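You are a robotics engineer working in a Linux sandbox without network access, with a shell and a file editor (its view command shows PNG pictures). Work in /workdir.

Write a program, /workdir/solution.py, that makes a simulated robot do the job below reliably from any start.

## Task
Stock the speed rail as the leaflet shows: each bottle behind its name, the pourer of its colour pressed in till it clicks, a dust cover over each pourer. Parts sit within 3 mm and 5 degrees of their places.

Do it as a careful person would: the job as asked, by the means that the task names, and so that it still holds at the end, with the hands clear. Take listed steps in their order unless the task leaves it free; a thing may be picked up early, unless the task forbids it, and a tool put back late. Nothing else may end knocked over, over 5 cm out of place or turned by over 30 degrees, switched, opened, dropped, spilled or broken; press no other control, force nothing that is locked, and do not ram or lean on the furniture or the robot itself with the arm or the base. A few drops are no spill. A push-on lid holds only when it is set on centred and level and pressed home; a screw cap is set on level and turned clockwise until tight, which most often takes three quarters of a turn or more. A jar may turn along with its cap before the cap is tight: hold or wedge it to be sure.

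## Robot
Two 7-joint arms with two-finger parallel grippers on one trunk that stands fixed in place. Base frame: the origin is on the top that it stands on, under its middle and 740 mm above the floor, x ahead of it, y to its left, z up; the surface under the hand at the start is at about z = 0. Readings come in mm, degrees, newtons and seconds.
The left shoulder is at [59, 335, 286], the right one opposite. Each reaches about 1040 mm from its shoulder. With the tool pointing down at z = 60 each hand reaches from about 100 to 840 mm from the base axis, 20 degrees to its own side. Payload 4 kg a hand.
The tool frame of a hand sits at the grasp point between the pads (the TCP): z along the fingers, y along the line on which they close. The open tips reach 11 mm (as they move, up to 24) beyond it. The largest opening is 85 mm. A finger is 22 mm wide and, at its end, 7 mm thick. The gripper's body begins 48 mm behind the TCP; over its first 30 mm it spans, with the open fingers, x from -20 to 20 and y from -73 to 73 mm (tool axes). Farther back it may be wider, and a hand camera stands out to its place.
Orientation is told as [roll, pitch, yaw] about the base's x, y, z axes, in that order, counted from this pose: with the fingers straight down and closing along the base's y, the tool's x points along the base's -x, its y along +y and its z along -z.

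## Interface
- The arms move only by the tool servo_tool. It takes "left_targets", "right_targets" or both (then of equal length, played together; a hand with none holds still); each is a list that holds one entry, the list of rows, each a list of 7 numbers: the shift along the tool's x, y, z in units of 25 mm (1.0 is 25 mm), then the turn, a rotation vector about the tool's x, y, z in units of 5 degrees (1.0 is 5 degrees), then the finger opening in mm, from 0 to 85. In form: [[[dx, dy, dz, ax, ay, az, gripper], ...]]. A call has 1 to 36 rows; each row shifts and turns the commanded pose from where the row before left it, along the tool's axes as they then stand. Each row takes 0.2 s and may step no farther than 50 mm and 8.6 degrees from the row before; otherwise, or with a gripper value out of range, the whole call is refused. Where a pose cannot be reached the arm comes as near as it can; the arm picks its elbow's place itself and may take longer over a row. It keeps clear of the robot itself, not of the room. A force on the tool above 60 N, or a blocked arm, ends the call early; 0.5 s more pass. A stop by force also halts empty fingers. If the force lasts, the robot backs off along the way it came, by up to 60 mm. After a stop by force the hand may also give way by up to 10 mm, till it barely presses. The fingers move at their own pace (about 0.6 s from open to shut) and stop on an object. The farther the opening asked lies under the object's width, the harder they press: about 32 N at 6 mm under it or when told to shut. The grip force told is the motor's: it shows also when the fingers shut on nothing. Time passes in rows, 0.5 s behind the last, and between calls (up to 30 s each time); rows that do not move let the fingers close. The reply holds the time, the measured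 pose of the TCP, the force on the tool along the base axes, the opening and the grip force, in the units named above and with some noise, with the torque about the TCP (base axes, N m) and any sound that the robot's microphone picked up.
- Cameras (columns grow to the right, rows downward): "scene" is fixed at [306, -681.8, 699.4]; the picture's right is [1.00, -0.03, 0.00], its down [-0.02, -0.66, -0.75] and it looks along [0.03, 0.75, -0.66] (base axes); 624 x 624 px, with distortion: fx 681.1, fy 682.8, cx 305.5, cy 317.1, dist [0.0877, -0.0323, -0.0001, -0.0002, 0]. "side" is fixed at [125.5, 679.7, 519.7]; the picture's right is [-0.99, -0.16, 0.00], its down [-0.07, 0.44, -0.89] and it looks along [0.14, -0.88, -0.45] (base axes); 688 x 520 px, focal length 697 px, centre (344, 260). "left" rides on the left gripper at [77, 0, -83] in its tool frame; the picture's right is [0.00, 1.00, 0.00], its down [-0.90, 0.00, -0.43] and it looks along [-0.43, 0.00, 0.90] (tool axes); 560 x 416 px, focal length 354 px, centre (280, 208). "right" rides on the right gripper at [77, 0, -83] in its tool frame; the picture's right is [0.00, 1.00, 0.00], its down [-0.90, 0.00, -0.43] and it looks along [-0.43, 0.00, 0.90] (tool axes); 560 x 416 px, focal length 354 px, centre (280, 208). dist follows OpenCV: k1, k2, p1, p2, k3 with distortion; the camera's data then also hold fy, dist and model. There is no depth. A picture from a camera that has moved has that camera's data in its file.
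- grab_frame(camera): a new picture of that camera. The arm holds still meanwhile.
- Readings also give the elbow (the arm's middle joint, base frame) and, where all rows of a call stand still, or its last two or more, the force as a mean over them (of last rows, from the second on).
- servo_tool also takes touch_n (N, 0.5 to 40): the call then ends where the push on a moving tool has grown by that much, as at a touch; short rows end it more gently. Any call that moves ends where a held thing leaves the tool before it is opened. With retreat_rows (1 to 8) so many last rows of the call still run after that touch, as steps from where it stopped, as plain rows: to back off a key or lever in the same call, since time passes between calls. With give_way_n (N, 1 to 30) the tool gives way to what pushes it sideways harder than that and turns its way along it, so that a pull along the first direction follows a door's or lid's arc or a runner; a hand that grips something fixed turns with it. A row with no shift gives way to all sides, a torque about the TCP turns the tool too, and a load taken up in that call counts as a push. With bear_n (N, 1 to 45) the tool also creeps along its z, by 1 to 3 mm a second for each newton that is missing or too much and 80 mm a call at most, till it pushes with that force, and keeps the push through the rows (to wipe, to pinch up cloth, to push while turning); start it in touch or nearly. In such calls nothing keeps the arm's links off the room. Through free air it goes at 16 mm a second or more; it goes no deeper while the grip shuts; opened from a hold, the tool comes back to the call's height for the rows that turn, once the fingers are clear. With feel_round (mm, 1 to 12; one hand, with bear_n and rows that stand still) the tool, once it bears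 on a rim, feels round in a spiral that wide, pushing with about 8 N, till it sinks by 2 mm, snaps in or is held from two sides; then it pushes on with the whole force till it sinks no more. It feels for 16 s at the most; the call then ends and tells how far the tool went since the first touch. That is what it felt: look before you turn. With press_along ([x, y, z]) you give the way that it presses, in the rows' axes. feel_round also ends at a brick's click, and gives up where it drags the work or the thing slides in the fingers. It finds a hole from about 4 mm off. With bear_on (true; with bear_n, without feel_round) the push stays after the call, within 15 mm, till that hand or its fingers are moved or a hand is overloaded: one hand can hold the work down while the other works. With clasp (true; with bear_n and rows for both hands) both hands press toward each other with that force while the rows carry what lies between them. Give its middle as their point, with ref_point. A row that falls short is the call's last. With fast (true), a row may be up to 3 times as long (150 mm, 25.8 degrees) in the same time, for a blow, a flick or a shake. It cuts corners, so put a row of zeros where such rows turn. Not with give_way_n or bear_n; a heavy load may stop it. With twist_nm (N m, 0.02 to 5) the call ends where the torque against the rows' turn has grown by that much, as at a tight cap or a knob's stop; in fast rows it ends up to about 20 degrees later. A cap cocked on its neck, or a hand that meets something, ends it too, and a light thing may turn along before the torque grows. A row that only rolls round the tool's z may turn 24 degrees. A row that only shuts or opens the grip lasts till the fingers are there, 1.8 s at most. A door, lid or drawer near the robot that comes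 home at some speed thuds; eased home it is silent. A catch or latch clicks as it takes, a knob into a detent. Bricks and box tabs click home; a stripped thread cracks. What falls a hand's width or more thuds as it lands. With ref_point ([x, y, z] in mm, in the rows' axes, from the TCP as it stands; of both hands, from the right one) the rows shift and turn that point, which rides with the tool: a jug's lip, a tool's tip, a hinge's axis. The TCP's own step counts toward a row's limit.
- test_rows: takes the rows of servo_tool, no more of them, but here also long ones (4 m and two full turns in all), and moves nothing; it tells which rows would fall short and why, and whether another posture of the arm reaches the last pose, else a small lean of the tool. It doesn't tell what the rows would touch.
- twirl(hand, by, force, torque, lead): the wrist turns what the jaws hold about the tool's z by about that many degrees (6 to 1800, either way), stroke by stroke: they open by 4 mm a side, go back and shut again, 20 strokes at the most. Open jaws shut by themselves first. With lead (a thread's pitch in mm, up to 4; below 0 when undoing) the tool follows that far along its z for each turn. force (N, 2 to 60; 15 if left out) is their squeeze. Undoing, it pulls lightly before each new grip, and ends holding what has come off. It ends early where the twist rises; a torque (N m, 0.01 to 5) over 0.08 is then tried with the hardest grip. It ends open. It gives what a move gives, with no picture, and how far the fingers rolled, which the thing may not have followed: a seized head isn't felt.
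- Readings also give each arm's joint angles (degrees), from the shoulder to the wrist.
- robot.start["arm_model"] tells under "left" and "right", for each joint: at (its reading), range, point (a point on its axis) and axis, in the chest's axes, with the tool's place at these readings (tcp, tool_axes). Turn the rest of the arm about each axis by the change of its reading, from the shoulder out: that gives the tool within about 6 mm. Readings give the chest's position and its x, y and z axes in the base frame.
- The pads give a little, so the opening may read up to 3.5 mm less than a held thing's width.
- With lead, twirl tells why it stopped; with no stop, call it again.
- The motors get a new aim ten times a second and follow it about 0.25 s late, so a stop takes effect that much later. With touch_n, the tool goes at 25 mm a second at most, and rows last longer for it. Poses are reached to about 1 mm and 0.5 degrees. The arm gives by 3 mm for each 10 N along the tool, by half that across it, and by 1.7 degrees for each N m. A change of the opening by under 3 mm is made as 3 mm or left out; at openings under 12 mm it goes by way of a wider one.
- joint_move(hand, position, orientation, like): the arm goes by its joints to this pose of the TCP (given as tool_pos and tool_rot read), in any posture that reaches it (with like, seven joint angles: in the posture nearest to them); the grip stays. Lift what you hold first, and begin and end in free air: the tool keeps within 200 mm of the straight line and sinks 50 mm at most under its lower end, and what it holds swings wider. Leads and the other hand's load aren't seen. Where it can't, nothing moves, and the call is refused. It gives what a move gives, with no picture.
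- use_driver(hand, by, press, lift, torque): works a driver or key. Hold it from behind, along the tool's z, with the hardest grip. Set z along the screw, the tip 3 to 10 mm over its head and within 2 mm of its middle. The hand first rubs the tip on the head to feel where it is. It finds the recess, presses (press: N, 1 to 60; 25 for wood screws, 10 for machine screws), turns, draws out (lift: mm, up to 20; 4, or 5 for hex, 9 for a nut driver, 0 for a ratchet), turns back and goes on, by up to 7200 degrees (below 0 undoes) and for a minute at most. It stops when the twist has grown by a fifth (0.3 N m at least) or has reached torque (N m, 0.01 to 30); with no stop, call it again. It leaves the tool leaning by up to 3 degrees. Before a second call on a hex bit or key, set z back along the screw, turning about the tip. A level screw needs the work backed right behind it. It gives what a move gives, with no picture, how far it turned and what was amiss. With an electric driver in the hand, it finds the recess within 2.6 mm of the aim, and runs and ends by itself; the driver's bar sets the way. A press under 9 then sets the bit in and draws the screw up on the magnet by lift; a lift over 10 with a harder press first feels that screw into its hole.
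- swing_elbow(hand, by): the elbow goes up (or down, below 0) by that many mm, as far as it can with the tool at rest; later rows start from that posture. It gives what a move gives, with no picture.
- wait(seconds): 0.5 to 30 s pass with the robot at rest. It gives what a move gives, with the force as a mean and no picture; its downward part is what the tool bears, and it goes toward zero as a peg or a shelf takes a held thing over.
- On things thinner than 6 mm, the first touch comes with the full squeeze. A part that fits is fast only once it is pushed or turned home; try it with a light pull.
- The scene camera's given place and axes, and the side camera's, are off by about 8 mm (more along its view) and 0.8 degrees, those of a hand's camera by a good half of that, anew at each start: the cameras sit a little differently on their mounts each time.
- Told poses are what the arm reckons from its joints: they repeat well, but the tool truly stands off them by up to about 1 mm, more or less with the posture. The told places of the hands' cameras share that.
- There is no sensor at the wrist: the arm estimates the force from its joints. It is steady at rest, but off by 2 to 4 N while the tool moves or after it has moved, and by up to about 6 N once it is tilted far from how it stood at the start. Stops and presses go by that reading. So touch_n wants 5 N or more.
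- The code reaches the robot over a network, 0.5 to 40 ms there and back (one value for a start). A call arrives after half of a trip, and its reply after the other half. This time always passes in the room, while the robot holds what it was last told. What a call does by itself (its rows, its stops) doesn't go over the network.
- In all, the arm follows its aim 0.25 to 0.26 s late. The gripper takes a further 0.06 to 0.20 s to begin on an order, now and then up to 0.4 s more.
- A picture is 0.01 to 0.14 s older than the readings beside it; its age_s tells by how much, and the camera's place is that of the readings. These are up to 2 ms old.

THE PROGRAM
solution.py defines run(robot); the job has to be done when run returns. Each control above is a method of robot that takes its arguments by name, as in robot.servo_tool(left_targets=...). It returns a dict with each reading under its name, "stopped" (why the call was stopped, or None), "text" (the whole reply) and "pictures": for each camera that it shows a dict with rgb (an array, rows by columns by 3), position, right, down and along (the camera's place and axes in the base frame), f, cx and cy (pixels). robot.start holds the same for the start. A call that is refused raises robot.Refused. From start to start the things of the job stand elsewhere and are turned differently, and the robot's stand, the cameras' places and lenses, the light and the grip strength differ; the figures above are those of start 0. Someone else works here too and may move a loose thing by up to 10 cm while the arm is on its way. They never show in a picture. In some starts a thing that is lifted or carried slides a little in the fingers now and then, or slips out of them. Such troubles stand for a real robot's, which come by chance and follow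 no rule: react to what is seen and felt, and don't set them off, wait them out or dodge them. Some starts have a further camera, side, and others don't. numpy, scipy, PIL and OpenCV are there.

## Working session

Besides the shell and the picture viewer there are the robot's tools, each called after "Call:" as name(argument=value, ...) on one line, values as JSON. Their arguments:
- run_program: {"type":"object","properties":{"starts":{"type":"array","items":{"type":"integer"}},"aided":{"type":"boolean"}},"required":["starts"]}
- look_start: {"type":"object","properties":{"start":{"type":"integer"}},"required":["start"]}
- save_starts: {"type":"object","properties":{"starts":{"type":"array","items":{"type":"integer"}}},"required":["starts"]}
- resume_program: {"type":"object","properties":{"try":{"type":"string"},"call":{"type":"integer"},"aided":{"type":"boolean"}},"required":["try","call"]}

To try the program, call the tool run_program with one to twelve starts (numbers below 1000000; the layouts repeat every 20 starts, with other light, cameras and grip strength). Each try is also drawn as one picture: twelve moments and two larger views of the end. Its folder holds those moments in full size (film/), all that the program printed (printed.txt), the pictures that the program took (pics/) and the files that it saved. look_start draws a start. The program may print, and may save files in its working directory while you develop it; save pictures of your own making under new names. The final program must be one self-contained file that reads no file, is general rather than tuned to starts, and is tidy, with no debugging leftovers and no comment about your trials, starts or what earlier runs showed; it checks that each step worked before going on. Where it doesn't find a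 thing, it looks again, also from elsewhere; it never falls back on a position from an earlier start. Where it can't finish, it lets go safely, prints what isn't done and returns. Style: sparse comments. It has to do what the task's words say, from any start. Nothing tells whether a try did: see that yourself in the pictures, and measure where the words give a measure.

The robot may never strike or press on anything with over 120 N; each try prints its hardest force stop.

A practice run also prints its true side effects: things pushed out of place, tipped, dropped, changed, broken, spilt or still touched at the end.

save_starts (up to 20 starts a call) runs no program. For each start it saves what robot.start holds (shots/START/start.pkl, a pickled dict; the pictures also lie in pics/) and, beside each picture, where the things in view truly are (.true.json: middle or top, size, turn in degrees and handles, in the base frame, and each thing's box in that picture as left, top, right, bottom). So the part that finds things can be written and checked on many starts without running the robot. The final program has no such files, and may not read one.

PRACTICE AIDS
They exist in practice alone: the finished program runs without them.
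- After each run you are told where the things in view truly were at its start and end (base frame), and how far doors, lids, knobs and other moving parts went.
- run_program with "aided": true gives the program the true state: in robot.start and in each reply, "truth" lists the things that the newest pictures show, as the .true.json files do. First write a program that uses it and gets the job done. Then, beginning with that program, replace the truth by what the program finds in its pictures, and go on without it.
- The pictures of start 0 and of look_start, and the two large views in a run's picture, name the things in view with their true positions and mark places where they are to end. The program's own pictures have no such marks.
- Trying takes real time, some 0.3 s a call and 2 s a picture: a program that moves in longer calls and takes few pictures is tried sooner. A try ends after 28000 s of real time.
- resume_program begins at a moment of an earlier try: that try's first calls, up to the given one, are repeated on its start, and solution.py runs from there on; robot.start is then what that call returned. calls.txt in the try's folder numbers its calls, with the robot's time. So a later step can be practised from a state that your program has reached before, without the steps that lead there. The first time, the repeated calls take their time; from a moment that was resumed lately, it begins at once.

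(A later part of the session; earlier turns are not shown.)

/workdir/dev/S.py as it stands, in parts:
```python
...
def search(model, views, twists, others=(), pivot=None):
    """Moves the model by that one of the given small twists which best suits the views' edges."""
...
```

```bash
cd /workdir/runs; grep -n 'snap' 026_start35/calls.log | cut -c1-250; grep -n -E '^(press|==)' 026_start35/notes.log | tr '\n' ' '; echo; grep -n 'snap' 026_start38/calls.log | cut -c1-130; grep -E '^nudge' 026_start29/notes.log | head -3;  grep -n -E ' r \[.*w0\.[0-9]/' 026_start29/calls.log | sed -n 4,14p | cut -c1-250; grep -E '^nudge' 026_start35/notes.log | head -4; grep -n -E ' l \[.*w0\.[0-9]/' 026_start35/calls.log | tail -n 44 | head -8 | cut -c1-250;
```

```text
120:120 t=203.7 servo l [362.0, 58.7, 181.2] [0.0, 0.4, -153.9] F[1.0, 0.2, 0.8] w28.0/24.2 ez673 j7 -80 stopped in row 10 (left hand): the force on the tool changed by as much as was asked; the  {'heard': 'snap'}
230:230 t=440.3 servo r [351.8, -83.8, 179.6] [0.3, -61.0, -63.5] F[-3.7, -1.6, -3.0] w27.5/24.3 ez567 j7 25 stopped in row 5 (right hand): the force on the tool changed by as much as was asked; the  {'heard': 'snap'}
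13:== bottle green 24:== bottle orange 34:== bottle yellow 46:== bottle purple 56:== pourer green 78:press snap 85:== pourer yellow 103:== pourer orange 153:press  167:press  186:press  217:press  233:== pourer purple 248:== pourer yellow 264:== pourer orange 281:press  296:press  311:press  326:press  341:press  359:press  374:press  388:press  403:press  417:press  432:press  446:press  451:== pourer purple 487:== dust cover green 
157:157 t=333.1 servo r [362.1, 29.9, 183.7] [0.2, 18.8, -149.7] F[0.2, -1.7, 4.2] w28.1/35.9 ez677 j7 -53 stopped in row 11 (righ
208:208 t=422.1 servo l [365.5, -52.9, 184.1] [0.5, -14.5, 154.2] F[-0.4, 1.4, 1.0] w28.1/35.7 ez552 j7 7 stopped in row 10 (left 
340:340 t=745.6 servo l [349.9, -133.9, 179.7] [1.4, 59.1, -165.0] F[-0.8, -3.6, 0.5] w28.1/36.2 ez549 j7 -123 stopped in row 6 (l
607:607 t=1266.0 servo r [348.4, 106.3, 175.2] [-0.5, -75.1, 12.6] F[4.3, 1.6, -1.1] w27.5/36.0 ez557 j7 13 stopped in row 5 (righ
nudge -10.28 right -90.0 [233.25, 99.03, 38.63] [0.0, -18.0, 15.0]
nudge -28.33 right -105.0 [249.15, 58.06, 37.74] [0.0, -24.0, 15.0]
nudge -30.47 right -105.0 [248.11, 66.7, 36.61] [0.0, -30.0, -30.0]
263:263 t=497.4 servo r [225.1, 77.5, 173.6] [-0.2, 0.3, -58.3] F[-1.7, 1.0, -0.8] w0.0/22.5 ez660 j7 44  
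294:294 t=604.8 servo r [233.0, 98.9, 77.5] [0.2, -18.1, 14.9] F[-1.8, -0.2, 0.3] w0.0/21.9 ez626 j7 72  
295:295 t=607.1 servo r [233.1, 99.0, 38.8] [0.2, -18.1, 14.9] F[-1.0, -1.0, -1.4] w0.0/21.5 ez606 j7 66  
296:296 t=610.2 servo r [232.6, 45.3, 38.5] [0.4, -18.1, 15.0] F[-2.6, 0.9, -0.6] w0.0/21.9 ez624 j7 58 stopped in row 7 (right hand): the force on the tool changed by as much as was asked; the  
297:297 t=611.1 servo r [232.7, 45.6, 77.6] [0.4, -18.1, 15.0] F[-1.9, 0.0, -1.2] w0.0/21.7 ez645 j7 68  
305:305 t=649.7 servo r [248.8, 58.0, 158.6] [-0.2, -24.1, 14.9] F[0.1, 0.7, 0.3] w0.0/21.1 ez668 j7 72  
306:306 t=650.8 servo r [248.6, 57.8, 77.8] [-0.1, -24.1, 14.8] F[-1.2, 0.0, -0.9] w0.0/20.6 ez633 j7 53  
307:307 t=652.3 servo r [249.0, 57.2, 62.3] [-0.2, -24.1, 14.8] F[-1.5, 0.2, 0.7] w0.0/21.0 ez625 j7 49 stopped in row 3 (right hand): the force on the tool changed by as much as was asked; the  
308:308 t=653.2 servo r [249.0, 58.5, 77.8] [-0.1, -24.1, 14.7] F[-2.6, 0.5, -0.8] w0.0/20.2 ez633 j7 53  
316:316 t=691.7 servo r [246.9, 67.1, 78.2] [0.1, -29.9, -30.1] F[-1.1, 0.5, -1.3] w0.0/22.9 ez577 j7 28  
317:317 t=693.4 servo r [247.6, 66.9, 60.1] [0.1, -29.9, -30.1] F[-1.1, 1.2, -0.2] w0.0/22.4 ez566 j7 26 stopped in row 4 (right hand): the force on the tool changed by as much as was asked; the  
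nudge 28.29 left -120.22 [299.77, -0.59, 37.74] [0.0, -24.0, 15.0]
nudge 28.59 left -105.22 [290.67, 8.52, 38.63] [0.0, -18.0, -15.0]
nudge -15.48 left -90.22 [258.84, -101.89, 39.27] [0.0, -12.0, 0.0]
nudge -16.06 left -90.22 [259.3, -101.97, 39.27] [0.0, -12.0, 0.0]
99:99 t=170.0 servo l [228.6, -80.7, 147.9] [-0.3, 0.1, 55.7] F[-0.2, -2.4, 1.3] w0.0/18.7 ez607 j7 22  
171:171 t=331.6 servo l [301.9, -125.6, 203.5] [0.1, 0.4, 33.2] F[1.6, -0.1, 0.7] w0.0/19.4 ez631 j7 74  {'heard': 'thud'}
427:427 t=821.4 servo l [267.3, -85.5, 173.3] [-0.2, 0.1, 150.5] F[1.9, -0.3, -0.3] w0.0/19.0 ez614 j7 -2  {'heard': 'thud'}
459:459 t=935.4 servo l [299.1, 0.5, 78.0] [0.2, -23.8, 15.1] F[1.2, -0.4, 1.2] w0.0/19.9 ez636 j7 64  
460:460 t=937.0 servo l [299.1, -0.1, 62.3] [0.2, -23.9, 15.2] F[-0.6, 0.4, 5.2] w0.0/19.5 ez627 j7 62 stopped in row 3 (left hand): the force on the tool changed by as much as was asked; the c 
461:461 t=937.9 servo l [299.4, -0.2, 77.8] [0.1, -23.8, 15.2] F[1.9, 1.1, 1.0] w0.0/19.5 ez636 j7 63  
469:469 t=975.0 servo l [291.0, 9.3, 118.7] [0.5, -18.2, -15.3] F[1.4, -0.5, 2.7] w0.0/19.0 ez677 j7 101  
470:470 t=975.9 servo l [291.0, 9.4, 78.0] [0.4, -18.2, -15.1] F[1.5, 1.3, 1.9] w0.0/18.6 ez657 j7 94  
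```

```bash
cd /workdir/runs; python - <<'E'
import re,glob
for d in ['026_start29','025_start43','025_start35']:
    L=open(d+'/calls.log').read().splitlines()
    for a,b,c in zip(L,L[1:],L[2:]):
        m=[re.search(r' w([\d.]+)/([\d.]+)',x) for x in (b,c)]
        if all(m) and float(m[0][2])>10 and float(m[1][1])>float(m[0][1])+15 and b.split()[4:7] and abs(float(m[0][1])-27.7)>3 and float(m[0][1])>1 and float(b.split()[6].strip('],'))<70 and ('pic' in a or 'servo' in a) and 'stopped' not in a: print(d,b[:110])
E
grep -B4 'did not get' 026_start29/notes.log 025_start43/notes.log 025_start35/notes.log| grep -E 'plan|before' | cut -c1-150
```

```text
026_start29 218 t=413.7 servo l [221.1, -175.3, 27.7] [0.0, 45.2, -0.3] F[-2.3, -1.1, 2.0] w31.2/28.4 ez430 j7 152  
026_start29 242 t=453.6 servo l [220.1, -174.0, 27.8] [0.0, 44.2, 1.8] F[-2.0, -0.8, 1.1] w34.0/27.9 ez441 j7 152  
025_start43 232 t=456.4 servo r [248.9, 108.2, 55.8] [0.2, -29.2, -81.1] F[2.0, 0.3, 0.6] w34.8/45.2 ez509 j7 26  
025_start43 248 t=494.6 servo r [249.4, 108.7, 55.7] [0.0, -27.1, -76.3] F[1.6, -0.4, 3.7] w31.6/44.3 ez522 j7 28  
025_start43 279 t=580.1 servo r [250.3, 108.2, 55.5] [0.0, -30.3, -76.7] F[0.1, 0.6, 2.7] w34.8/42.3 ez509 j7 25  
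025_start43 295 t=619.7 servo r [250.7, 109.1, 55.8] [0.0, -30.9, -77.1] F[-0.6, 0.3, 5.6] w31.2/44.7 ez506 j7 23  
025_start35 213 t=373.3 servo l [288.2, -223.1, 29.0] [-0.2, -14.6, 52.5] F[1.1, 0.0, 0.5] w32.0/23.8 ez484 j7 43  
025_start35 229 t=414.4 servo l [291.2, -225.9, 30.8] [-0.3, -12.1, 57.9] F[1.8, -5.0, 2.9] w34.4/24.1 ez487 j7 41  
026_start29/notes.log-plan 28.68 left [-0.0, 45.26, -0.47] [0.0, -45.0, 59.53] 49.7 [310.27, 50.52, 154.0] False
026_start29/notes.log-before [0.66, 0.25, -1.09] 0.45
026_start29/notes.log-plan 41.32 left [0.0, 44.62, 1.95] [0.0, -60.0, 1.95] 49.7 [310.27, 50.52, 154.0] False
026_start29/notes.log-before [-0.07, 0.1, -1.03] 0.79
025_start43/notes.log-plan 35.85 right [-0.0, -29.41, -78.54] [0.0, 60.0, -63.54] 49.7 [360.41, -129.78, 154.0] False
025_start43/notes.log-plan 30.72 right [-0.0, -29.41, -80.92] [0.0, 60.0, -65.92] 49.7 [360.41, -129.78, 154.0] False
025_start43/notes.log-before [0.11, -2.23, 0.58] 0.49
025_start43/notes.log-plan 34.19 right [-0.0, -27.17, -78.97] [0.0, 60.0, -63.97] 49.7 [360.41, -129.78, 154.0] False
025_start43/notes.log-plan 30.59 right [-0.0, -27.17, -76.63] [0.0, 60.0, -61.63] 49.7 [360.41, -129.78, 154.0] False
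025_start43/notes.log-before [-0.85, -1.64, 1.46] 0.53
025_start43/notes.log-plan 38.5 right [-0.0, -30.43, -79.01] [0.0, 60.0, -64.01] 49.7 [360.41, -129.78, 154.0] False
025_start43/notes.log-plan 33.85 right [-0.0, -30.43, -76.94] [0.0, 60.0, -61.94] 49.7 [360.41, -129.78, 154.0] False
025_start43/notes.log-before [0.43, -1.0, 1.79] 0.53
025_start43/notes.log-plan 38.16 right [-0.0, -31.11, -79.18] [0.0, 60.0, -64.18] 49.7 [360.41, -129.78, 154.0] False
025_start43/notes.log-plan 33.73 right [-0.0, -31.11, -77.41] [0.0, 60.0, -62.41] 49.7 [360.41, -129.78, 154.0] False
025_start43/notes.log-before [-0.26, 0.73, 1.43] 0.43
025_start35/notes.log-plan 101.45 left [0.0, -14.81, 52.8] [0.0, 0.0, -37.2] 49.7 [325.0, -325.0, 17.5] True
025_start35/notes.log-plan 98.48 left [0.0, -14.81, 52.28] [0.0, 0.0, -37.72] 49.7 [325.0, -325.0, 17.5] True
025_start35/notes.log-before [0.05, 0.22, 0.12] 0.73
025_start35/notes.log-plan 120.21 left [0.0, -12.5, 57.53] [0.0, 0.0, 132.53] 49.7 [450.0, 225.0, 17.5] True
025_start35/notes.log-plan 116.93 left [0.0, -12.5, 58.18] [0.0, 0.0, 133.18] 49.7 [450.0, 225.0, 17.5] True
025_start35/notes.log-before [-0.3, 0.15, 0.89] 0.72
```

```bash
cd /workdir/dev && wc -l v2.py m2.py && cat m2.py
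```

```text
  681 v2.py
  838 m2.py
 1519 total


def note(*words):
    print(*[np.round(np.float64(w), 2).tolist() if isinstance(w, (np.ndarray, np.floating, float)) else w for w in words], file=open('notes.log', 'a'))


# ---------------------------------------------------------------- arms

UPPER_ARM, FOREARM, WRIST_TO_TCP = 420.8, 314.3, 309.5


def orientation(angles):
    """The tool's axes at [roll, pitch, yaw]. A pitch above 0 leans the wrist toward the yaw's heading."""
    turn = Rotation.from_euler('xyz', np.reshape(angles, (-1, 3)), degrees=True).as_matrix()
    return turn.reshape(*np.shape(angles), 3) * [-1, 1, -1]


def hand_spheres(opening):
    """The hand as spheres (x, y, z, radius) in the tool's frame."""
    y, z = opening / 2, tip_reach(opening)
    finger = [(x, y + 4, z - dz, 5) for x in (-6, 6) for dz in (5, 14, 24)]
    finger += [(0, y + 11, z - 22, 9), (0, y + 13, z - 42, 14), (0, y / 2 + 30, -42, 18),
               (0, 50, -65, 22), (0, 18, -68, 22)]
    body = [(0, 0, -z, 46) for z in (105, 140, 175, 215, 260, 310)]
    body += [(84, 0, -95, 29), (55, 0, -110, 18), (45, 25, -170, 30), (45, -25, -170, 30), (-52, 0, -115, 30)]
    return np.array([(x, side * y, z, r) for x, y, z, r in finger for side in (-1, 1)] + body, float)


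class Trouble(Exception):
    """A step did not work."""


class Arm:
    """A hand, steered by position and [roll, pitch, yaw]; yaw counts whole turns as the wrist does."""

    def __init__(self, robot, side):
        self.robot, self.side, self.sign = robot, side, 1 if side == 'left' else -1
        model = robot.start['arm_model'][side]
        self.shoulder = np.array([*model['point'][0][:2], model['point'][1][2]]) + robot.start['chest position']
        self.rest = np.array([250.0, 500.0 * self.sign, 380.0]), np.array([0.0, 0.0, 90.0 * self.sign])
        self.camera, self.reply, self.grip, self.heard = Camera(), robot.start, 85.0, ''
        self.angles = self.reading('tool_rot')
        self.rail = self.load = None

    def reading(self, name):
        return np.array(self.reply[f'{self.side}_{name}'], float)

    @property
    def position(self):
        return self.reading('tool_pos')

    @property
    def axes(self):
        return orientation(self.reading('tool_rot'))

    @property
    def width(self):
        return float(self.reading('width'))

    @property
    def resting(self):
        return np.linalg.norm(self.position - self.rest[0]) < 20

    @property
    def held(self):
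        load = self.load
        return Part(load.shape, load.colour, self.position + self.axes @ load.foot, self.axes @ load.axis)

    def hold(self, part):
        self.load = Part(part.shape, part.colour, (part.foot - self.position) @ self.axes, part.axis @ self.axes)

    def call(self, control, angles, **arguments):
        """Works a control that should leave the hand near these angles; returns why it stopped short, or None."""
        try:
            reply = self.reply = getattr(self.robot, control)(**arguments)
        except self.robot.Refused as refusal:
            raise Trouble(f'a move was refused ({refusal})')
        self.angles = angles + wrap(self.reading('tool_rot') - angles)
        self.heard += str(reply.get('heard', ''))
        if self.load and (self.width < 3 or 'left the tool' in (reply['stopped'] or '')):
            self.load = None
            raise Trouble('it slipped out of the fingers')
        return reply['stopped'] or next((key for key in reply if 'out of reach' in key), None)

    def servo(self, rows, angles, **options):
        return self.call('servo_tool', angles, **{self.side + '_targets': [np.array(rows, float).tolist()]}, **options)

    def rows(self, poses, step, turn_step):
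        """The rows that lead through the poses, each (position, angles or None), and the angles after each row."""
        rows, passed, p, a = [], [], self.position, self.angles
        for q, b in poses:
            q, b = np.array(q, float), np.array(a if b is None else b, float)
            n = int(max(1, np.ceil(np.linalg.norm(q - p) / step), np.ceil(abs(b - a).sum() / turn_step)))
            for i in range(n):
                passed.append(a + (b - a) * (i + 1) / n)
                now = orientation(a + (b - a) * i / n)
                turn = Rotation.from_matrix(now.T @ orientation(passed[-1])).as_rotvec(degrees=True)
                rows.append(np.r_[now.T @ (q - p) / n / 25, turn / 5, self.grip].tolist())
            p, a = q, b
        return rows, passed

    def reaches(self, poses):
        rows = self.rows(poses, 400, 35)[0][:36]
        with contextlib.suppress(self.robot.Refused):
            return 'fall short' not in self.robot.test_rows(**{self.side + '_targets': [rows]})['text']

    def go(self, *poses, step=40.0, **options):
        """Moves through the poses; returns why it stopped short, or None."""
        rows, passed = self.rows(poses, step, 8)
        rows.append([0] * 6 + [self.grip])
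        for k in range(0, len(rows), 36):
            stopped = self.servo(rows[k:k + 36], passed[min(k + 18, len(passed) - 1)], **options)
            if stopped:
                return stopped

    def move(self, *poses, **options):
        stopped = self.go(*poses, **options)
        if stopped:
            raise Trouble(f'the {self.side} hand was stopped ({stopped})')

    def rise(self, by):
        self.move((self.position + UP * by, None))

    def fingers(self, opening):
        self.grip, self.load = opening, None
        self.servo([[0] * 6 + [opening]], self.angles)

    def press(self):
        """Pushes the held part down till it clicks; tells whether it did."""
        for force in (28, 38):
            if 'snap' not in self.heard:
                self.go((self.position - UP * force * 0.8, None), step=2, touch_n=force)
        note('press', self.heard)
        return 'snap' in self.heard

    def release(self):
        """Backs off till the hand barely presses down, and opens the fingers."""
        for _ in range(3):
            push = self.reading('wrist_force')[2]
            if push > 6:
                self.go((self.position + UP * (push - 2) / 2.5, None))
        self.fingers(min(self.width + 21, 85))

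    def look(self):
        picture = self.robot.grab_frame(camera=self.side)['pictures'][self.side]
        return View(picture, self.camera, (self.position, self.axes), self.width)

    def posture(self, positions, angles):
        """Joint angles for these poses with the elbow straight above the line from shoulder to wrist."""
        x, y, z = np.moveaxis(orientation(angles), -1, 0)
        reach = positions - WRIST_TO_TCP * z - self.shoulder
        d, way = np.linalg.norm(reach, axis=-1), bearing(reach)
        arccos = lambda c: np.arccos(np.clip(c, -1, 1))
        lean = arccos(reach[..., 2] / d) - arccos((UPPER_ARM ** 2 + d * d - FOREARM ** 2) / (2 * UPPER_ARM * d))
        bend = arccos((d * d - UPPER_ARM ** 2 - FOREARM ** 2) / (2 * UPPER_ARM * FOREARM))
        forearm = np.sin(lean + bend)[..., None] * heading(way) + np.cos(lean + bend)[..., None] * UP
        hinge, level = unit(np.cross(forearm, z)), heading(way + 90)
        twist = np.arctan2(dot(np.cross(level, hinge), forearm), dot(level, hinge))
        rough = self.sign * (angles[..., 2] - way)
        spin = 180 - rough - wrap(-self.sign * np.degrees(np.arctan2(dot(hinge, x), dot(hinge, y))) - rough)
        middle = np.degrees([lean, 0 * d, bend, self.sign * twist, arccos(dot(forearm, z))])
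        return np.stack([-self.sign * way, *middle, spin], -1)

    def strain(self, positions, angles):
        """How near these poses bring the joints to their ends; infinite where they are out of reach."""
        joints = self.posture(positions, angles)
        slack = np.minimum(joints - [-110, -60, -90, 20, -150, 12, -145], [110, 100, 90, 141, 150, 113, 169] - joints)
        return np.where(slack.min(-1) < 0, np.inf, np.maximum([0, 0, 0, 25, 30, 12, 12] - slack, 0).sum(-1) / 3)

    def lift_elbow(self):
        plain = self.shoulder[2] + UPPER_ARM * np.cos(np.radians(self.posture(self.position, self.angles)[1]))
        sag = plain - self.reading('elbow')[2]
        if sag > 70:
            note('elbow', sag)
            self.call('swing_elbow', self.angles, hand=self.side, by=float(sag - 15))

    def unwind(self):
        """Goes to its rest in the plain posture, whatever posture it is in."""
        self.go((np.r_[self.position[:2], max(self.position[2], 380)], None))
        position, angles = self.rest
        self.call('joint_move', angles, hand=self.side, position=position.tolist(), orientation=angles.tolist(),
                  like=self.posture(position, angles).tolist())


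# ---------------------------------------------------------------- the bar

BLOCK_SIZE = (264.0, 66.0, 30.0)
COUNTER = (40, 640, -560, 560)
SEEN = 0.36  # the least share of a part's edges that a picture must bear out
SEAT_HEIGHT = {BOTTLE: WELL_FLOOR, POURER: WELL_FLOOR + 150, COVER: WELL_FLOOR + 153}
# The ways a part may stand: the height of its foot, and whether its axis points up or down.
STANCES = {BOTTLE: [(0, 1)], COVER: [(0, 1), (COVER.high, -1)],
           POURER: [(BLOCK_SIZE[2], 1), (BLOCK_SIZE[2] - POURER.low, 1), (-POURER.low, 1)]}


def seat_of(shape, rail, index):
    return np.r_[rail.well(index)[:2], SEAT_HEIGHT[shape]]


def cylinder_distance(points, foot, axis, low, high, radius):
    d = points - foot
    z = d @ axis
    r = np.sqrt(np.maximum(dot(d, d) - z * z, 0)) - radius
    h = np.maximum(low - z, z - high)
    return np.hypot(np.maximum(r, 0), np.maximum(h, 0)) + np.minimum(np.maximum(r, h), 0)


def box_distance(points, middle, axis, size):
    q = abs((points - middle) @ np.array([axis, np.cross(UP, axis), UP]).T) - np.array(size) / 2
    return np.linalg.norm(np.maximum(q, 0), axis=-1) + np.minimum(q.max(-1), 0)


def placed(spheres, positions, angles):
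    """The middles of spheres that ride on the tool, at each of the poses."""
    return positions[..., None, :] + spheres[:, :3] @ np.swapaxes(orientation(angles), -1, -2)


def burdened_hand(opening, load):
    """The hand's spheres and those of its load, with room for the load to slide."""
    return np.vstack([hand_spheres(opening)] + ([load.spheres() + [0, 0, 0, 6]] if load else []))


def around(point, reach):
    return point[0] - reach, point[0] + reach, point[1] - reach, point[1] + reach


class Bar:
    """What is known of the counter, and how the hands get about. A part's key is (shape, colour or number)."""

    def __init__(self, robot):
        self.arms = [Arm(robot, 'left'), Arm(robot, 'right')]
        self.parts, self.home, self.strayed = {}, set(), set()
        self.views = collections.deque(maxlen=24)
        self.names = self.rail = self.block = self.leaflet = None

    def others(self, *keys):
        return [part for key, part in self.parts.items() if key not in keys]

    def clearance(self, p, skip=None, counter=True):
        """How far the points are from the robot, from everything that is known to stand about, and from the counter."""
        gaps = [p[..., 2]] if counter else []
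        gaps += [cylinder_distance(p, np.zeros(3), UP, 0, 135, 75),
                 cylinder_distance(p, np.array([10.0, 0, 0]), unit(np.array([-0.3, 0, 1])), 0, 900, 25)]
        gaps += [cylinder_distance(p, arm.shoulder, UP, *piece)
                 for arm in self.arms for piece in ((-290, -100, 48), (-100, 60, 58))]
        if self.rail:
            gaps.append(box_distance(p, self.rail.foot - UP * RAIL_TOP / 2, self.rail.axis, (*RAIL_SIZE, RAIL_TOP)))
        if self.block:
            gaps.append(box_distance(p, *self.block, BLOCK_SIZE))
        if self.leaflet:
            foot, axis = self.leaflet
            behind, beside = (p - foot) @ np.cross(UP, axis) + 5, abs((p - foot) @ axis) - LEAFLET_WIDTH / 2 - 15
            gaps += [np.maximum(0.5 * p[..., 2] - 0.87 * behind, beside), 190 - behind]
        gaps += [cylinder_distance(p, part.foot, part.axis, *piece)
                 for part in self.others(skip) for piece in part.shape.hull]
        return np.min(gaps, 0)

    def emptiness(self, points):
        return np.max([view.emptiness(points) for view in self.views], 0)

    def route(self, arm, start, end, spheres, skip=None, floor=0.0):
        """Poses that lead up, over everything on the straight line and down, or None."""
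        count = 3 + int(max(np.linalg.norm(end[0] - start[0]) / 15, abs(end[1] - start[1]).max() / 6))
        share = np.linspace(0, 1, count)[:, None]
        line, turns = (a + share * (b - a) for a, b in zip(start, end))
        line[:, 2] = np.maximum(line[:, 2], floor)
        points, lift, pending = placed(spheres, line, turns), np.zeros(count), np.ones(count, bool)
        while pending.any():
            gap = (self.clearance(points[pending] + lift[pending, None, None] * UP, skip) - spheres[:, 3]).min(-1)
            pending[pending] = gap < 12
            lift += 5 * pending
            if lift.max() > 330:
                return None
        heights = np.where(lift > 0, ndimage.maximum_filter1d(line[:, 2] + lift, 3), line[:, 2])
        corners = [0]
        while corners[-1] < count - 1:
            i = corners[-1]
            slopes = (heights[i + 1:] - heights[i]) / np.arange(1, count - i)
            corners.append(count - 1 - np.argmax(slopes.round(6)[::-1]))
        line[:, 2] = np.interp(np.arange(count), corners, heights[corners])
        if np.isfinite(arm.strain(line, turns)[1:]).all() and abs(np.diff(arm.posture(line, turns), axis=0)).max() < 35:
            return [(line[i], turns[i]) for i in corners] + [end]

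    def path(self, arm, position, angles, skip=None, floor=0.0):
        """The hand's route from where it is, straight or by way of the open middle, or None."""
        spheres = burdened_hand(max(arm.width, arm.grip), arm.load)
        start, end = (arm.position, arm.angles), (np.array(position, float), np.array(angles, float))
        poses = self.route(arm, start, end, spheres, skip, floor)
        if poses:
            return poses
        yaw = np.clip(arm.sign * end[1][2], 45, 200) * arm.sign
        via = np.array([380.0, 130.0 * arm.sign, 340.0]), np.array([0, 0, yaw])
        legs = self.route(arm, start, via, spheres, skip, floor), self.route(arm, via, end, spheres, skip, floor)
        return legs[0] + legs[1] if all(legs) else None

    def travel(self, arm, position, angles, skip=None, floor=0.0):
        for other in self.arms:
            if other is not arm:
                self.park(other)
        if not arm.load and abs(arm.reading('joint angles')[0]) > 130:
            arm.unwind()
        poses = self.path(arm, position, angles, skip, floor)
        if not poses:
            raise Trouble(f'the {arm.side} hand has no free way')
        arm.move(*poses, step=30.0 if arm.load else 45.0)
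        arm.lift_elbow()

    def park(self, arm):
        if not arm.resting:
            start, end = (arm.position, arm.angles), arm.rest
< truncated lines 315-560 >
...angles[2]) / 60
            if turn is not None:  # a spout that points at the camera is hard to read
                first += 25 * (abs(wrap(takes[:, 2] + 180 + turn - bearing(self.rail.axis))) < 62)
            if not np.isfinite(first).any():
                continue
            axes = orientation(takes[first.argmin()])
            load = Part(part.shape, part.colour, (part.foot - grasps[first.argmin()]) @ axes, part.axis @ axes)
            feet = np.repeat(seats, len(yaws), 0)
            ends, puts = setting_pose(load, feet, np.tile(yaws + (turn or 0), len(seats)), lying)
            last = self.awkwardness(arm, key, ends, puts, width + 22) + np.linalg.norm(feet - part.foot, axis=1) / 50
            last += abs(puts[:, 1]) / 6 * part.fallen
            if lying:
                last += self.prospect(key, feet, orientation(puts) @ load.axis)
            change = puts[:, 2] - takes[:, 2:]
            cost = base + first[:, None] + last + abs(change) / 50
            if turn is not None:
                cost += 60 * (abs(wrap(change - turn)) > 1)
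            for i, j in zip(*np.unravel_index(np.argsort(cost, None)[:12], cost.shape)):
                plan = Plan(arm, takes[i], openings[i], feet[j], puts[j, 2], lying)
                start, end = (grasps[i], takes[i]), (ends[j] + UP * HOVER[part.shape], puts[j])
                options.append((cost[i, j], len(options), plan, load, start, end))
        doubtful = []
        for cost, _, plan, load, start, end in sorted(options)[:80]:
            arm = plan.arm
            poses = cost < np.inf and self.route(arm, start, end, burdened_hand(width, load), key, start[0][2] + LIFT)
            if poses and self.path(arm, over(part, start[0]), plan.take, floor=200):
                poses = [(start[0] + UP * LIFT, start[1]), start, *poses, (end[0] - UP * HOVER[part.shape], None)]
                if arm.resting or arm.reaches(poses):
                    note('plan', cost, plan.arm.side, start[1], end[1], *([plan.opening, plan.seat, plan.lying] if part.fallen else []))
                    return plan
                note('unreached', plan.arm.side, start[1], end[1])
                doubtful.append(plan)
        if not doubtful:
            raise Trouble('no hand has room to take it')
        return doubtful[0]

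    def spout_error(self, arm, key, view):
        return wrap(bearing(arm.rail.axis) - spout_direction(self.parts[key], view))

    def approach(self, key, seat, turn=None):
        """Brings a hand over the part and keeps after it till a picture shows it there; returns the plan."""
        watching, unsure = None, key[0] is COVER and key in self.strayed
        for _ in range(9):
            plan, part = self.plan(key, seat, turn), self.parts[key]
            arm, grasp = plan.arm, grasp_point(part, plan.take)
            arm.grip = plan.opening
            there = np.linalg.norm((arm.position - grasp)[:2]) < 8 and abs(arm.angles - plan.take).max() < 6
            if arm is watching and there:
                return plan
            self.travel(arm, over(part, grasp), plan.take, floor=200)
            view = arm.look()
            watching = arm if self.locate(key, view) else None
            self.refresh(view, key)
            if not watching:
                self.hunt(key, [part.middle])
                turn, unsure = None, part.shape is COVER
            elif part.shape is POURER and not part.fallen:
                turn = self.spout_error(arm, key, view)
            elif unsure and not right_way_round(self.parts[key], view, self.others(key)):
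                note('ends 0 1')
                self.parts[key], watching, unsure = self.parts[key].flipped(), None, False
        raise Trouble('it does not stay in place')

    def grip(self, arm, key, angles):
        part = self.parts[key]
        grasp = grasp_point(part, angles)
        arm.move((np.r_[grasp[:2], arm.position[2] - 12], angles))
        if arm.go((grasp, None), step=10, touch_n=8) and arm.position[2] > grasp[2] + 3:
            raise Trouble('the fingers met something')
        seen = adjust_closely(part, arm.look(), self.others(key))
        note('before', seen.foot - part.foot, seen.quality)
        if seen.quality < SEEN:
            raise Trouble('it is no longer between the fingers')
        grasp[:2] = grasp_point(seen, angles)[:2]
        if np.linalg.norm(grasp - arm.position) > 1.8:
            arm.move((grasp, None))
        arm.fingers(0)
        if abs(arm.width - grip_on(part)[1]) > 3:
            raise Trouble('the fingers did not get it')
        arm.hold(seen)
        arm.load.foot[1] = arm.load.axis[1] = 0
        self.origin = arm.position, arm.angles

    def sight(self, arm, key, seat, below):
        """Looks at the part in the hand and at what it goes onto; returns the seat."""
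        view, before = arm.look(), arm.held
        held = fit_in_hand(before, view)
        note('in hand', arm.width, (held.foot - before.foot) @ arm.axes, held.tilt, held.quality)
        if held.quality < SEEN:
            raise Trouble('it has shifted in the fingers')
        arm.hold(held)
        self.parts[key] = held
        if below:
            base = adjust(self.parts[below], [view], self.others(below), 5)
            note('base', base.foot - self.parts[below].foot, base.quality)
            if base.quality > SEEN:
                self.parts[below] = base
            seat = np.r_[self.parts[below].foot[:2], seat[2]]
        return seat

    def set_down(self, arm, key, plan, seat, below):
        """Carries the held part to its seat and lowers it till it rests there."""
        hover, misses = UP * HOVER[key[0]], 0
        nudges = [(0, 0), (0, 0), (2, 0), (-2, 0), (0, 2), (0, -2)]
        self.travel(arm, *setting_pose(arm.load, seat + hover, plan.yaw, plan.lying), key, arm.position[2] + LIFT)
        for _ in range(len(nudges) + 3):
            seat = self.sight(arm, key, seat, below)
            goal, angles = setting_pose(arm.load, seat, plan.yaw, plan.lying)
            if np.linalg.norm((goal - arm.position)[:2]) < 6 and abs(angles[1] - arm.angles[1]) < 4:
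                goal += np.dot(nudges[misses], heading(plan.yaw + np.array([0, 90])))
                arm.move((goal + hover - UP * 12, angles))
                touched = arm.go((goal - UP * 9, None), step=10, touch_n=7)
                note('touch', bool(touched), arm.position - goal)
                if touched and arm.position[2] < goal[2] + 10:
                    self.parts[key] = arm.held if plan.lying else Part(key[0], arm.load.colour, seat)
                    return
                misses += 1
                if misses == len(nudges):
                    break
            arm.move((np.r_[arm.position[:2], max(arm.position[2], (goal + hover)[2])], None), (goal + hover, angles))
        raise Trouble('it does not go in')

    def withdraw(self, arm, key):
        """Lets go of the part and looks at it from above; returns the view, and whether it is where it was put."""
        arm.release()
        part = self.parts[key]
        arm.rise(max(50, (over(part, arm.position) - arm.position)[2]))
        view = arm.look()
        seen = adjust(part, [view], self.others(key))
        note('placed', seen.foot - part.foot, seen.quality)
        if seen.quality > SEEN:
            self.parts[key] = seen
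        self.refresh(view, key)
        return view, seen.quality > SEEN and np.linalg.norm(seen.foot - part.foot) < 3.5

    def square(self, arm, key, view):
        """Twists a seated pourer till its spout points along the rail."""
        seated = self.parts[key]
        try:
            for allowed in (2.6, 3.2, 3.2):
                turn = self.spout_error(arm, key, view)
                note('spout', turn)
                if abs(turn) < allowed:
                    return
                plan = self.approach(key, seated.foot, turn)
                arm = plan.arm
                self.grip(arm, key, plan.take)
                arm.move(setting_pose(arm.load, arm.held.foot, plan.yaw, False))
                view = self.withdraw(arm, key)[0]
            if abs(self.spout_error(arm, key, view)) > 4:
                raise Trouble('it does not follow the fingers')
        except Trouble as trouble:
            self.parts[key], arm.load = seated, None
            self.let_go()
            self.undone[key[1]] = f'turning the {key[1]} spout along the rail: {trouble}'

    def put(self, key, index):
        """One try at bringing a part to its place, or a step nearer to it; tells whether it is home."""
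        shape, colour = key[0], self.names[index]
        plan = self.approach(key, seat_of(shape, self.rail, index))
        arm, fallen = plan.arm, self.parts[key].fallen
        aside = plan.lying or fallen and shape is not POURER
        self.grip(arm, key, plan.take)
        arm.heard = ''
        self.rolled[key] += plan.lying
        below = None if aside else {POURER: (BOTTLE, colour), COVER: (POURER, colour)}.get(shape)
        self.set_down(arm, key, plan, plan.seat if aside else seat_of(shape, arm.rail, index), below)
        clicked = shape is POURER and not fallen and arm.press()
        view, in_place = self.withdraw(arm, key)
        if clicked:
            self.square(arm, key, view)
        elif not in_place and not aside:
            raise Trouble('it is not where it was put')
        return clicked if shape is POURER else not aside

    def let_go(self):
        """Sets down what is held, where it came from if it can, and draws the hands up; returns where they were."""
        busy = [arm for arm in self.arms if not arm.resting]
        for arm in busy:
            with contextlib.suppress(Trouble):
                if arm.load:
                    self.travel(arm, self.origin[0] + UP * 45, self.origin[1], self.moving, arm.position[2] + 30)
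            with contextlib.suppress(Trouble):
                if arm.load:
                    arm.go((arm.position - UP * (arm.held.spheres()[:, 2].min() + 15), None), step=10, touch_n=7)
            with contextlib.suppress(Trouble):
                if arm.grip < 10:
                    arm.release()
                arm.go((np.r_[arm.position[:2], max(arm.position[2], 280)], None))
        return [arm.position for arm in busy]

    def nudge(self, key):
        """Pushes a fallen part a little way toward more room, with the fingers shut; tells whether it could."""
        part, options = self.parts[key], []
        points = part.spheres()[:, :3]
        tips = np.r_[part.middle[:2], max(points[:, 2].min(), 3) + 13]
        for arm, way in itertools.product(self.arms, heading(bearing(self.rail.axis) + np.arange(0, 360, 15.0))):
            angles = lattice(0.0, np.arange(-30, 31, 6.0), np.arange(-90, 361, 15.0) * arm.sign).reshape(-1, 3)
            stroke = np.linspace(((points - tips) @ way).min() - 17, 35, 4)[:, None, None] * way
            stroke = stroke + tips - tip_reach(0) * orientation(angles)[..., 2]
            cost = np.max([self.awkwardness(arm, key, positions, angles, 0) for positions in stroke], 0)
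            cost -= 2 * np.min([self.clearance(points + far * way, key, False) for far in (30, 60)])
            cost -= 40 * way @ unit(part.middle - self.rail.foot)
            options.append((cost.min(), len(options), arm, stroke[:, cost.argmin()], angles[cost.argmin()]))
        cost, _, arm, (start, *_, end), angles = min(options)
        note('nudge', cost, arm.side, bearing(end - start), start, angles)
        if cost < np.inf:
            with contextlib.suppress(Trouble):
                arm.grip = 0.0
                self.travel(arm, over(part, start), angles, floor=200)
                if not arm.go((start, None), step=10, touch_n=8):
                    arm.go((end, None), step=10, touch_n=10)
                arm.move((over(part, arm.position), None))
                return True
        return False

    def stock(self, key, index):
        """Brings one part to its place, looking for it afresh after each mishap."""
        self.moving, why = key, None
        for _ in range(12):
            try:
                if key not in self.parts:
                    self.hunt(key, [])
                if self.put(key, index):
                    self.home.add(key)
                    self.undone.pop(key, None)
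                    return
                why = None
            except Trouble as trouble:
                note('trouble', trouble)
                again, why = str(trouble) == why, str(trouble)
                places = self.let_go()
                if key in self.parts:
                    if again and key in self.undone and self.parts[key].fallen:
                        again, places = not self.nudge(key), []
                    with contextlib.suppress(Trouble):
                        self.hunt(key, places or [self.parts[key].middle])
                if again or key not in self.parts:
                    break
        self.undone[key] = f'the {self.names[index]} place from its {NOUNS[key[0]]} on: {why or "it did not go home"}'

    def missing_covers(self):
        """Those covers that a last look from above doesn't show on their pourers."""
        arm = min(self.arms, key=lambda arm: arm.resting)
        missing = {key for key in self.home if key[0] is COVER}
        for side in (-1, 1):
            position = self.rail.foot + side * 60 * self.rail.axis + UP * 290
            view = self.look_from(arm, position, [0, 0, (150 if position[0] < 300 else 180) * arm.sign])
            qualities = {key: adjust(self.parts[key], [view], self.others(key), 5).quality for key in missing}
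            note('last look', *qualities.values())
            missing = {key for key in missing if qualities[key] < SEEN}
        return missing

    def work(self):
        self.explore()
        places = [0, 2, 1, 3]
        for shape in NOUNS:
            keys = {index: (shape, index if shape is COVER else self.names[index]) for index in places}
            for index in 2 * places:  # a second round for parts that others were in the way of
                if keys[index] not in self.home:
                    note('==', NOUNS[shape], self.names[index])
                    self.stock(keys[index], index)
            places = sorted(index for index in places if keys[index] in self.home)
        for key in self.missing_covers():
            self.home.remove(key)
            with contextlib.suppress(Trouble):
                self.hunt(key, [self.parts[key].middle])
            self.stock(key, key[1])


def run(robot):
    job = Job(robot)
    try:
        job.work()
    except Exception as error:
        job.let_go()
        left = ', '.join(f'{4 - sum(key[0] is shape for key in job.home)} {noun}s' for shape, noun in NOUNS.items())
        job.undone['rest'] = f'{left} and the last check: {error}'
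    for arm in job.arms:
        with contextlib.suppress(Trouble):
            job.park(arm)
    for line in job.undone.values():
        print('Not done:', line)
```

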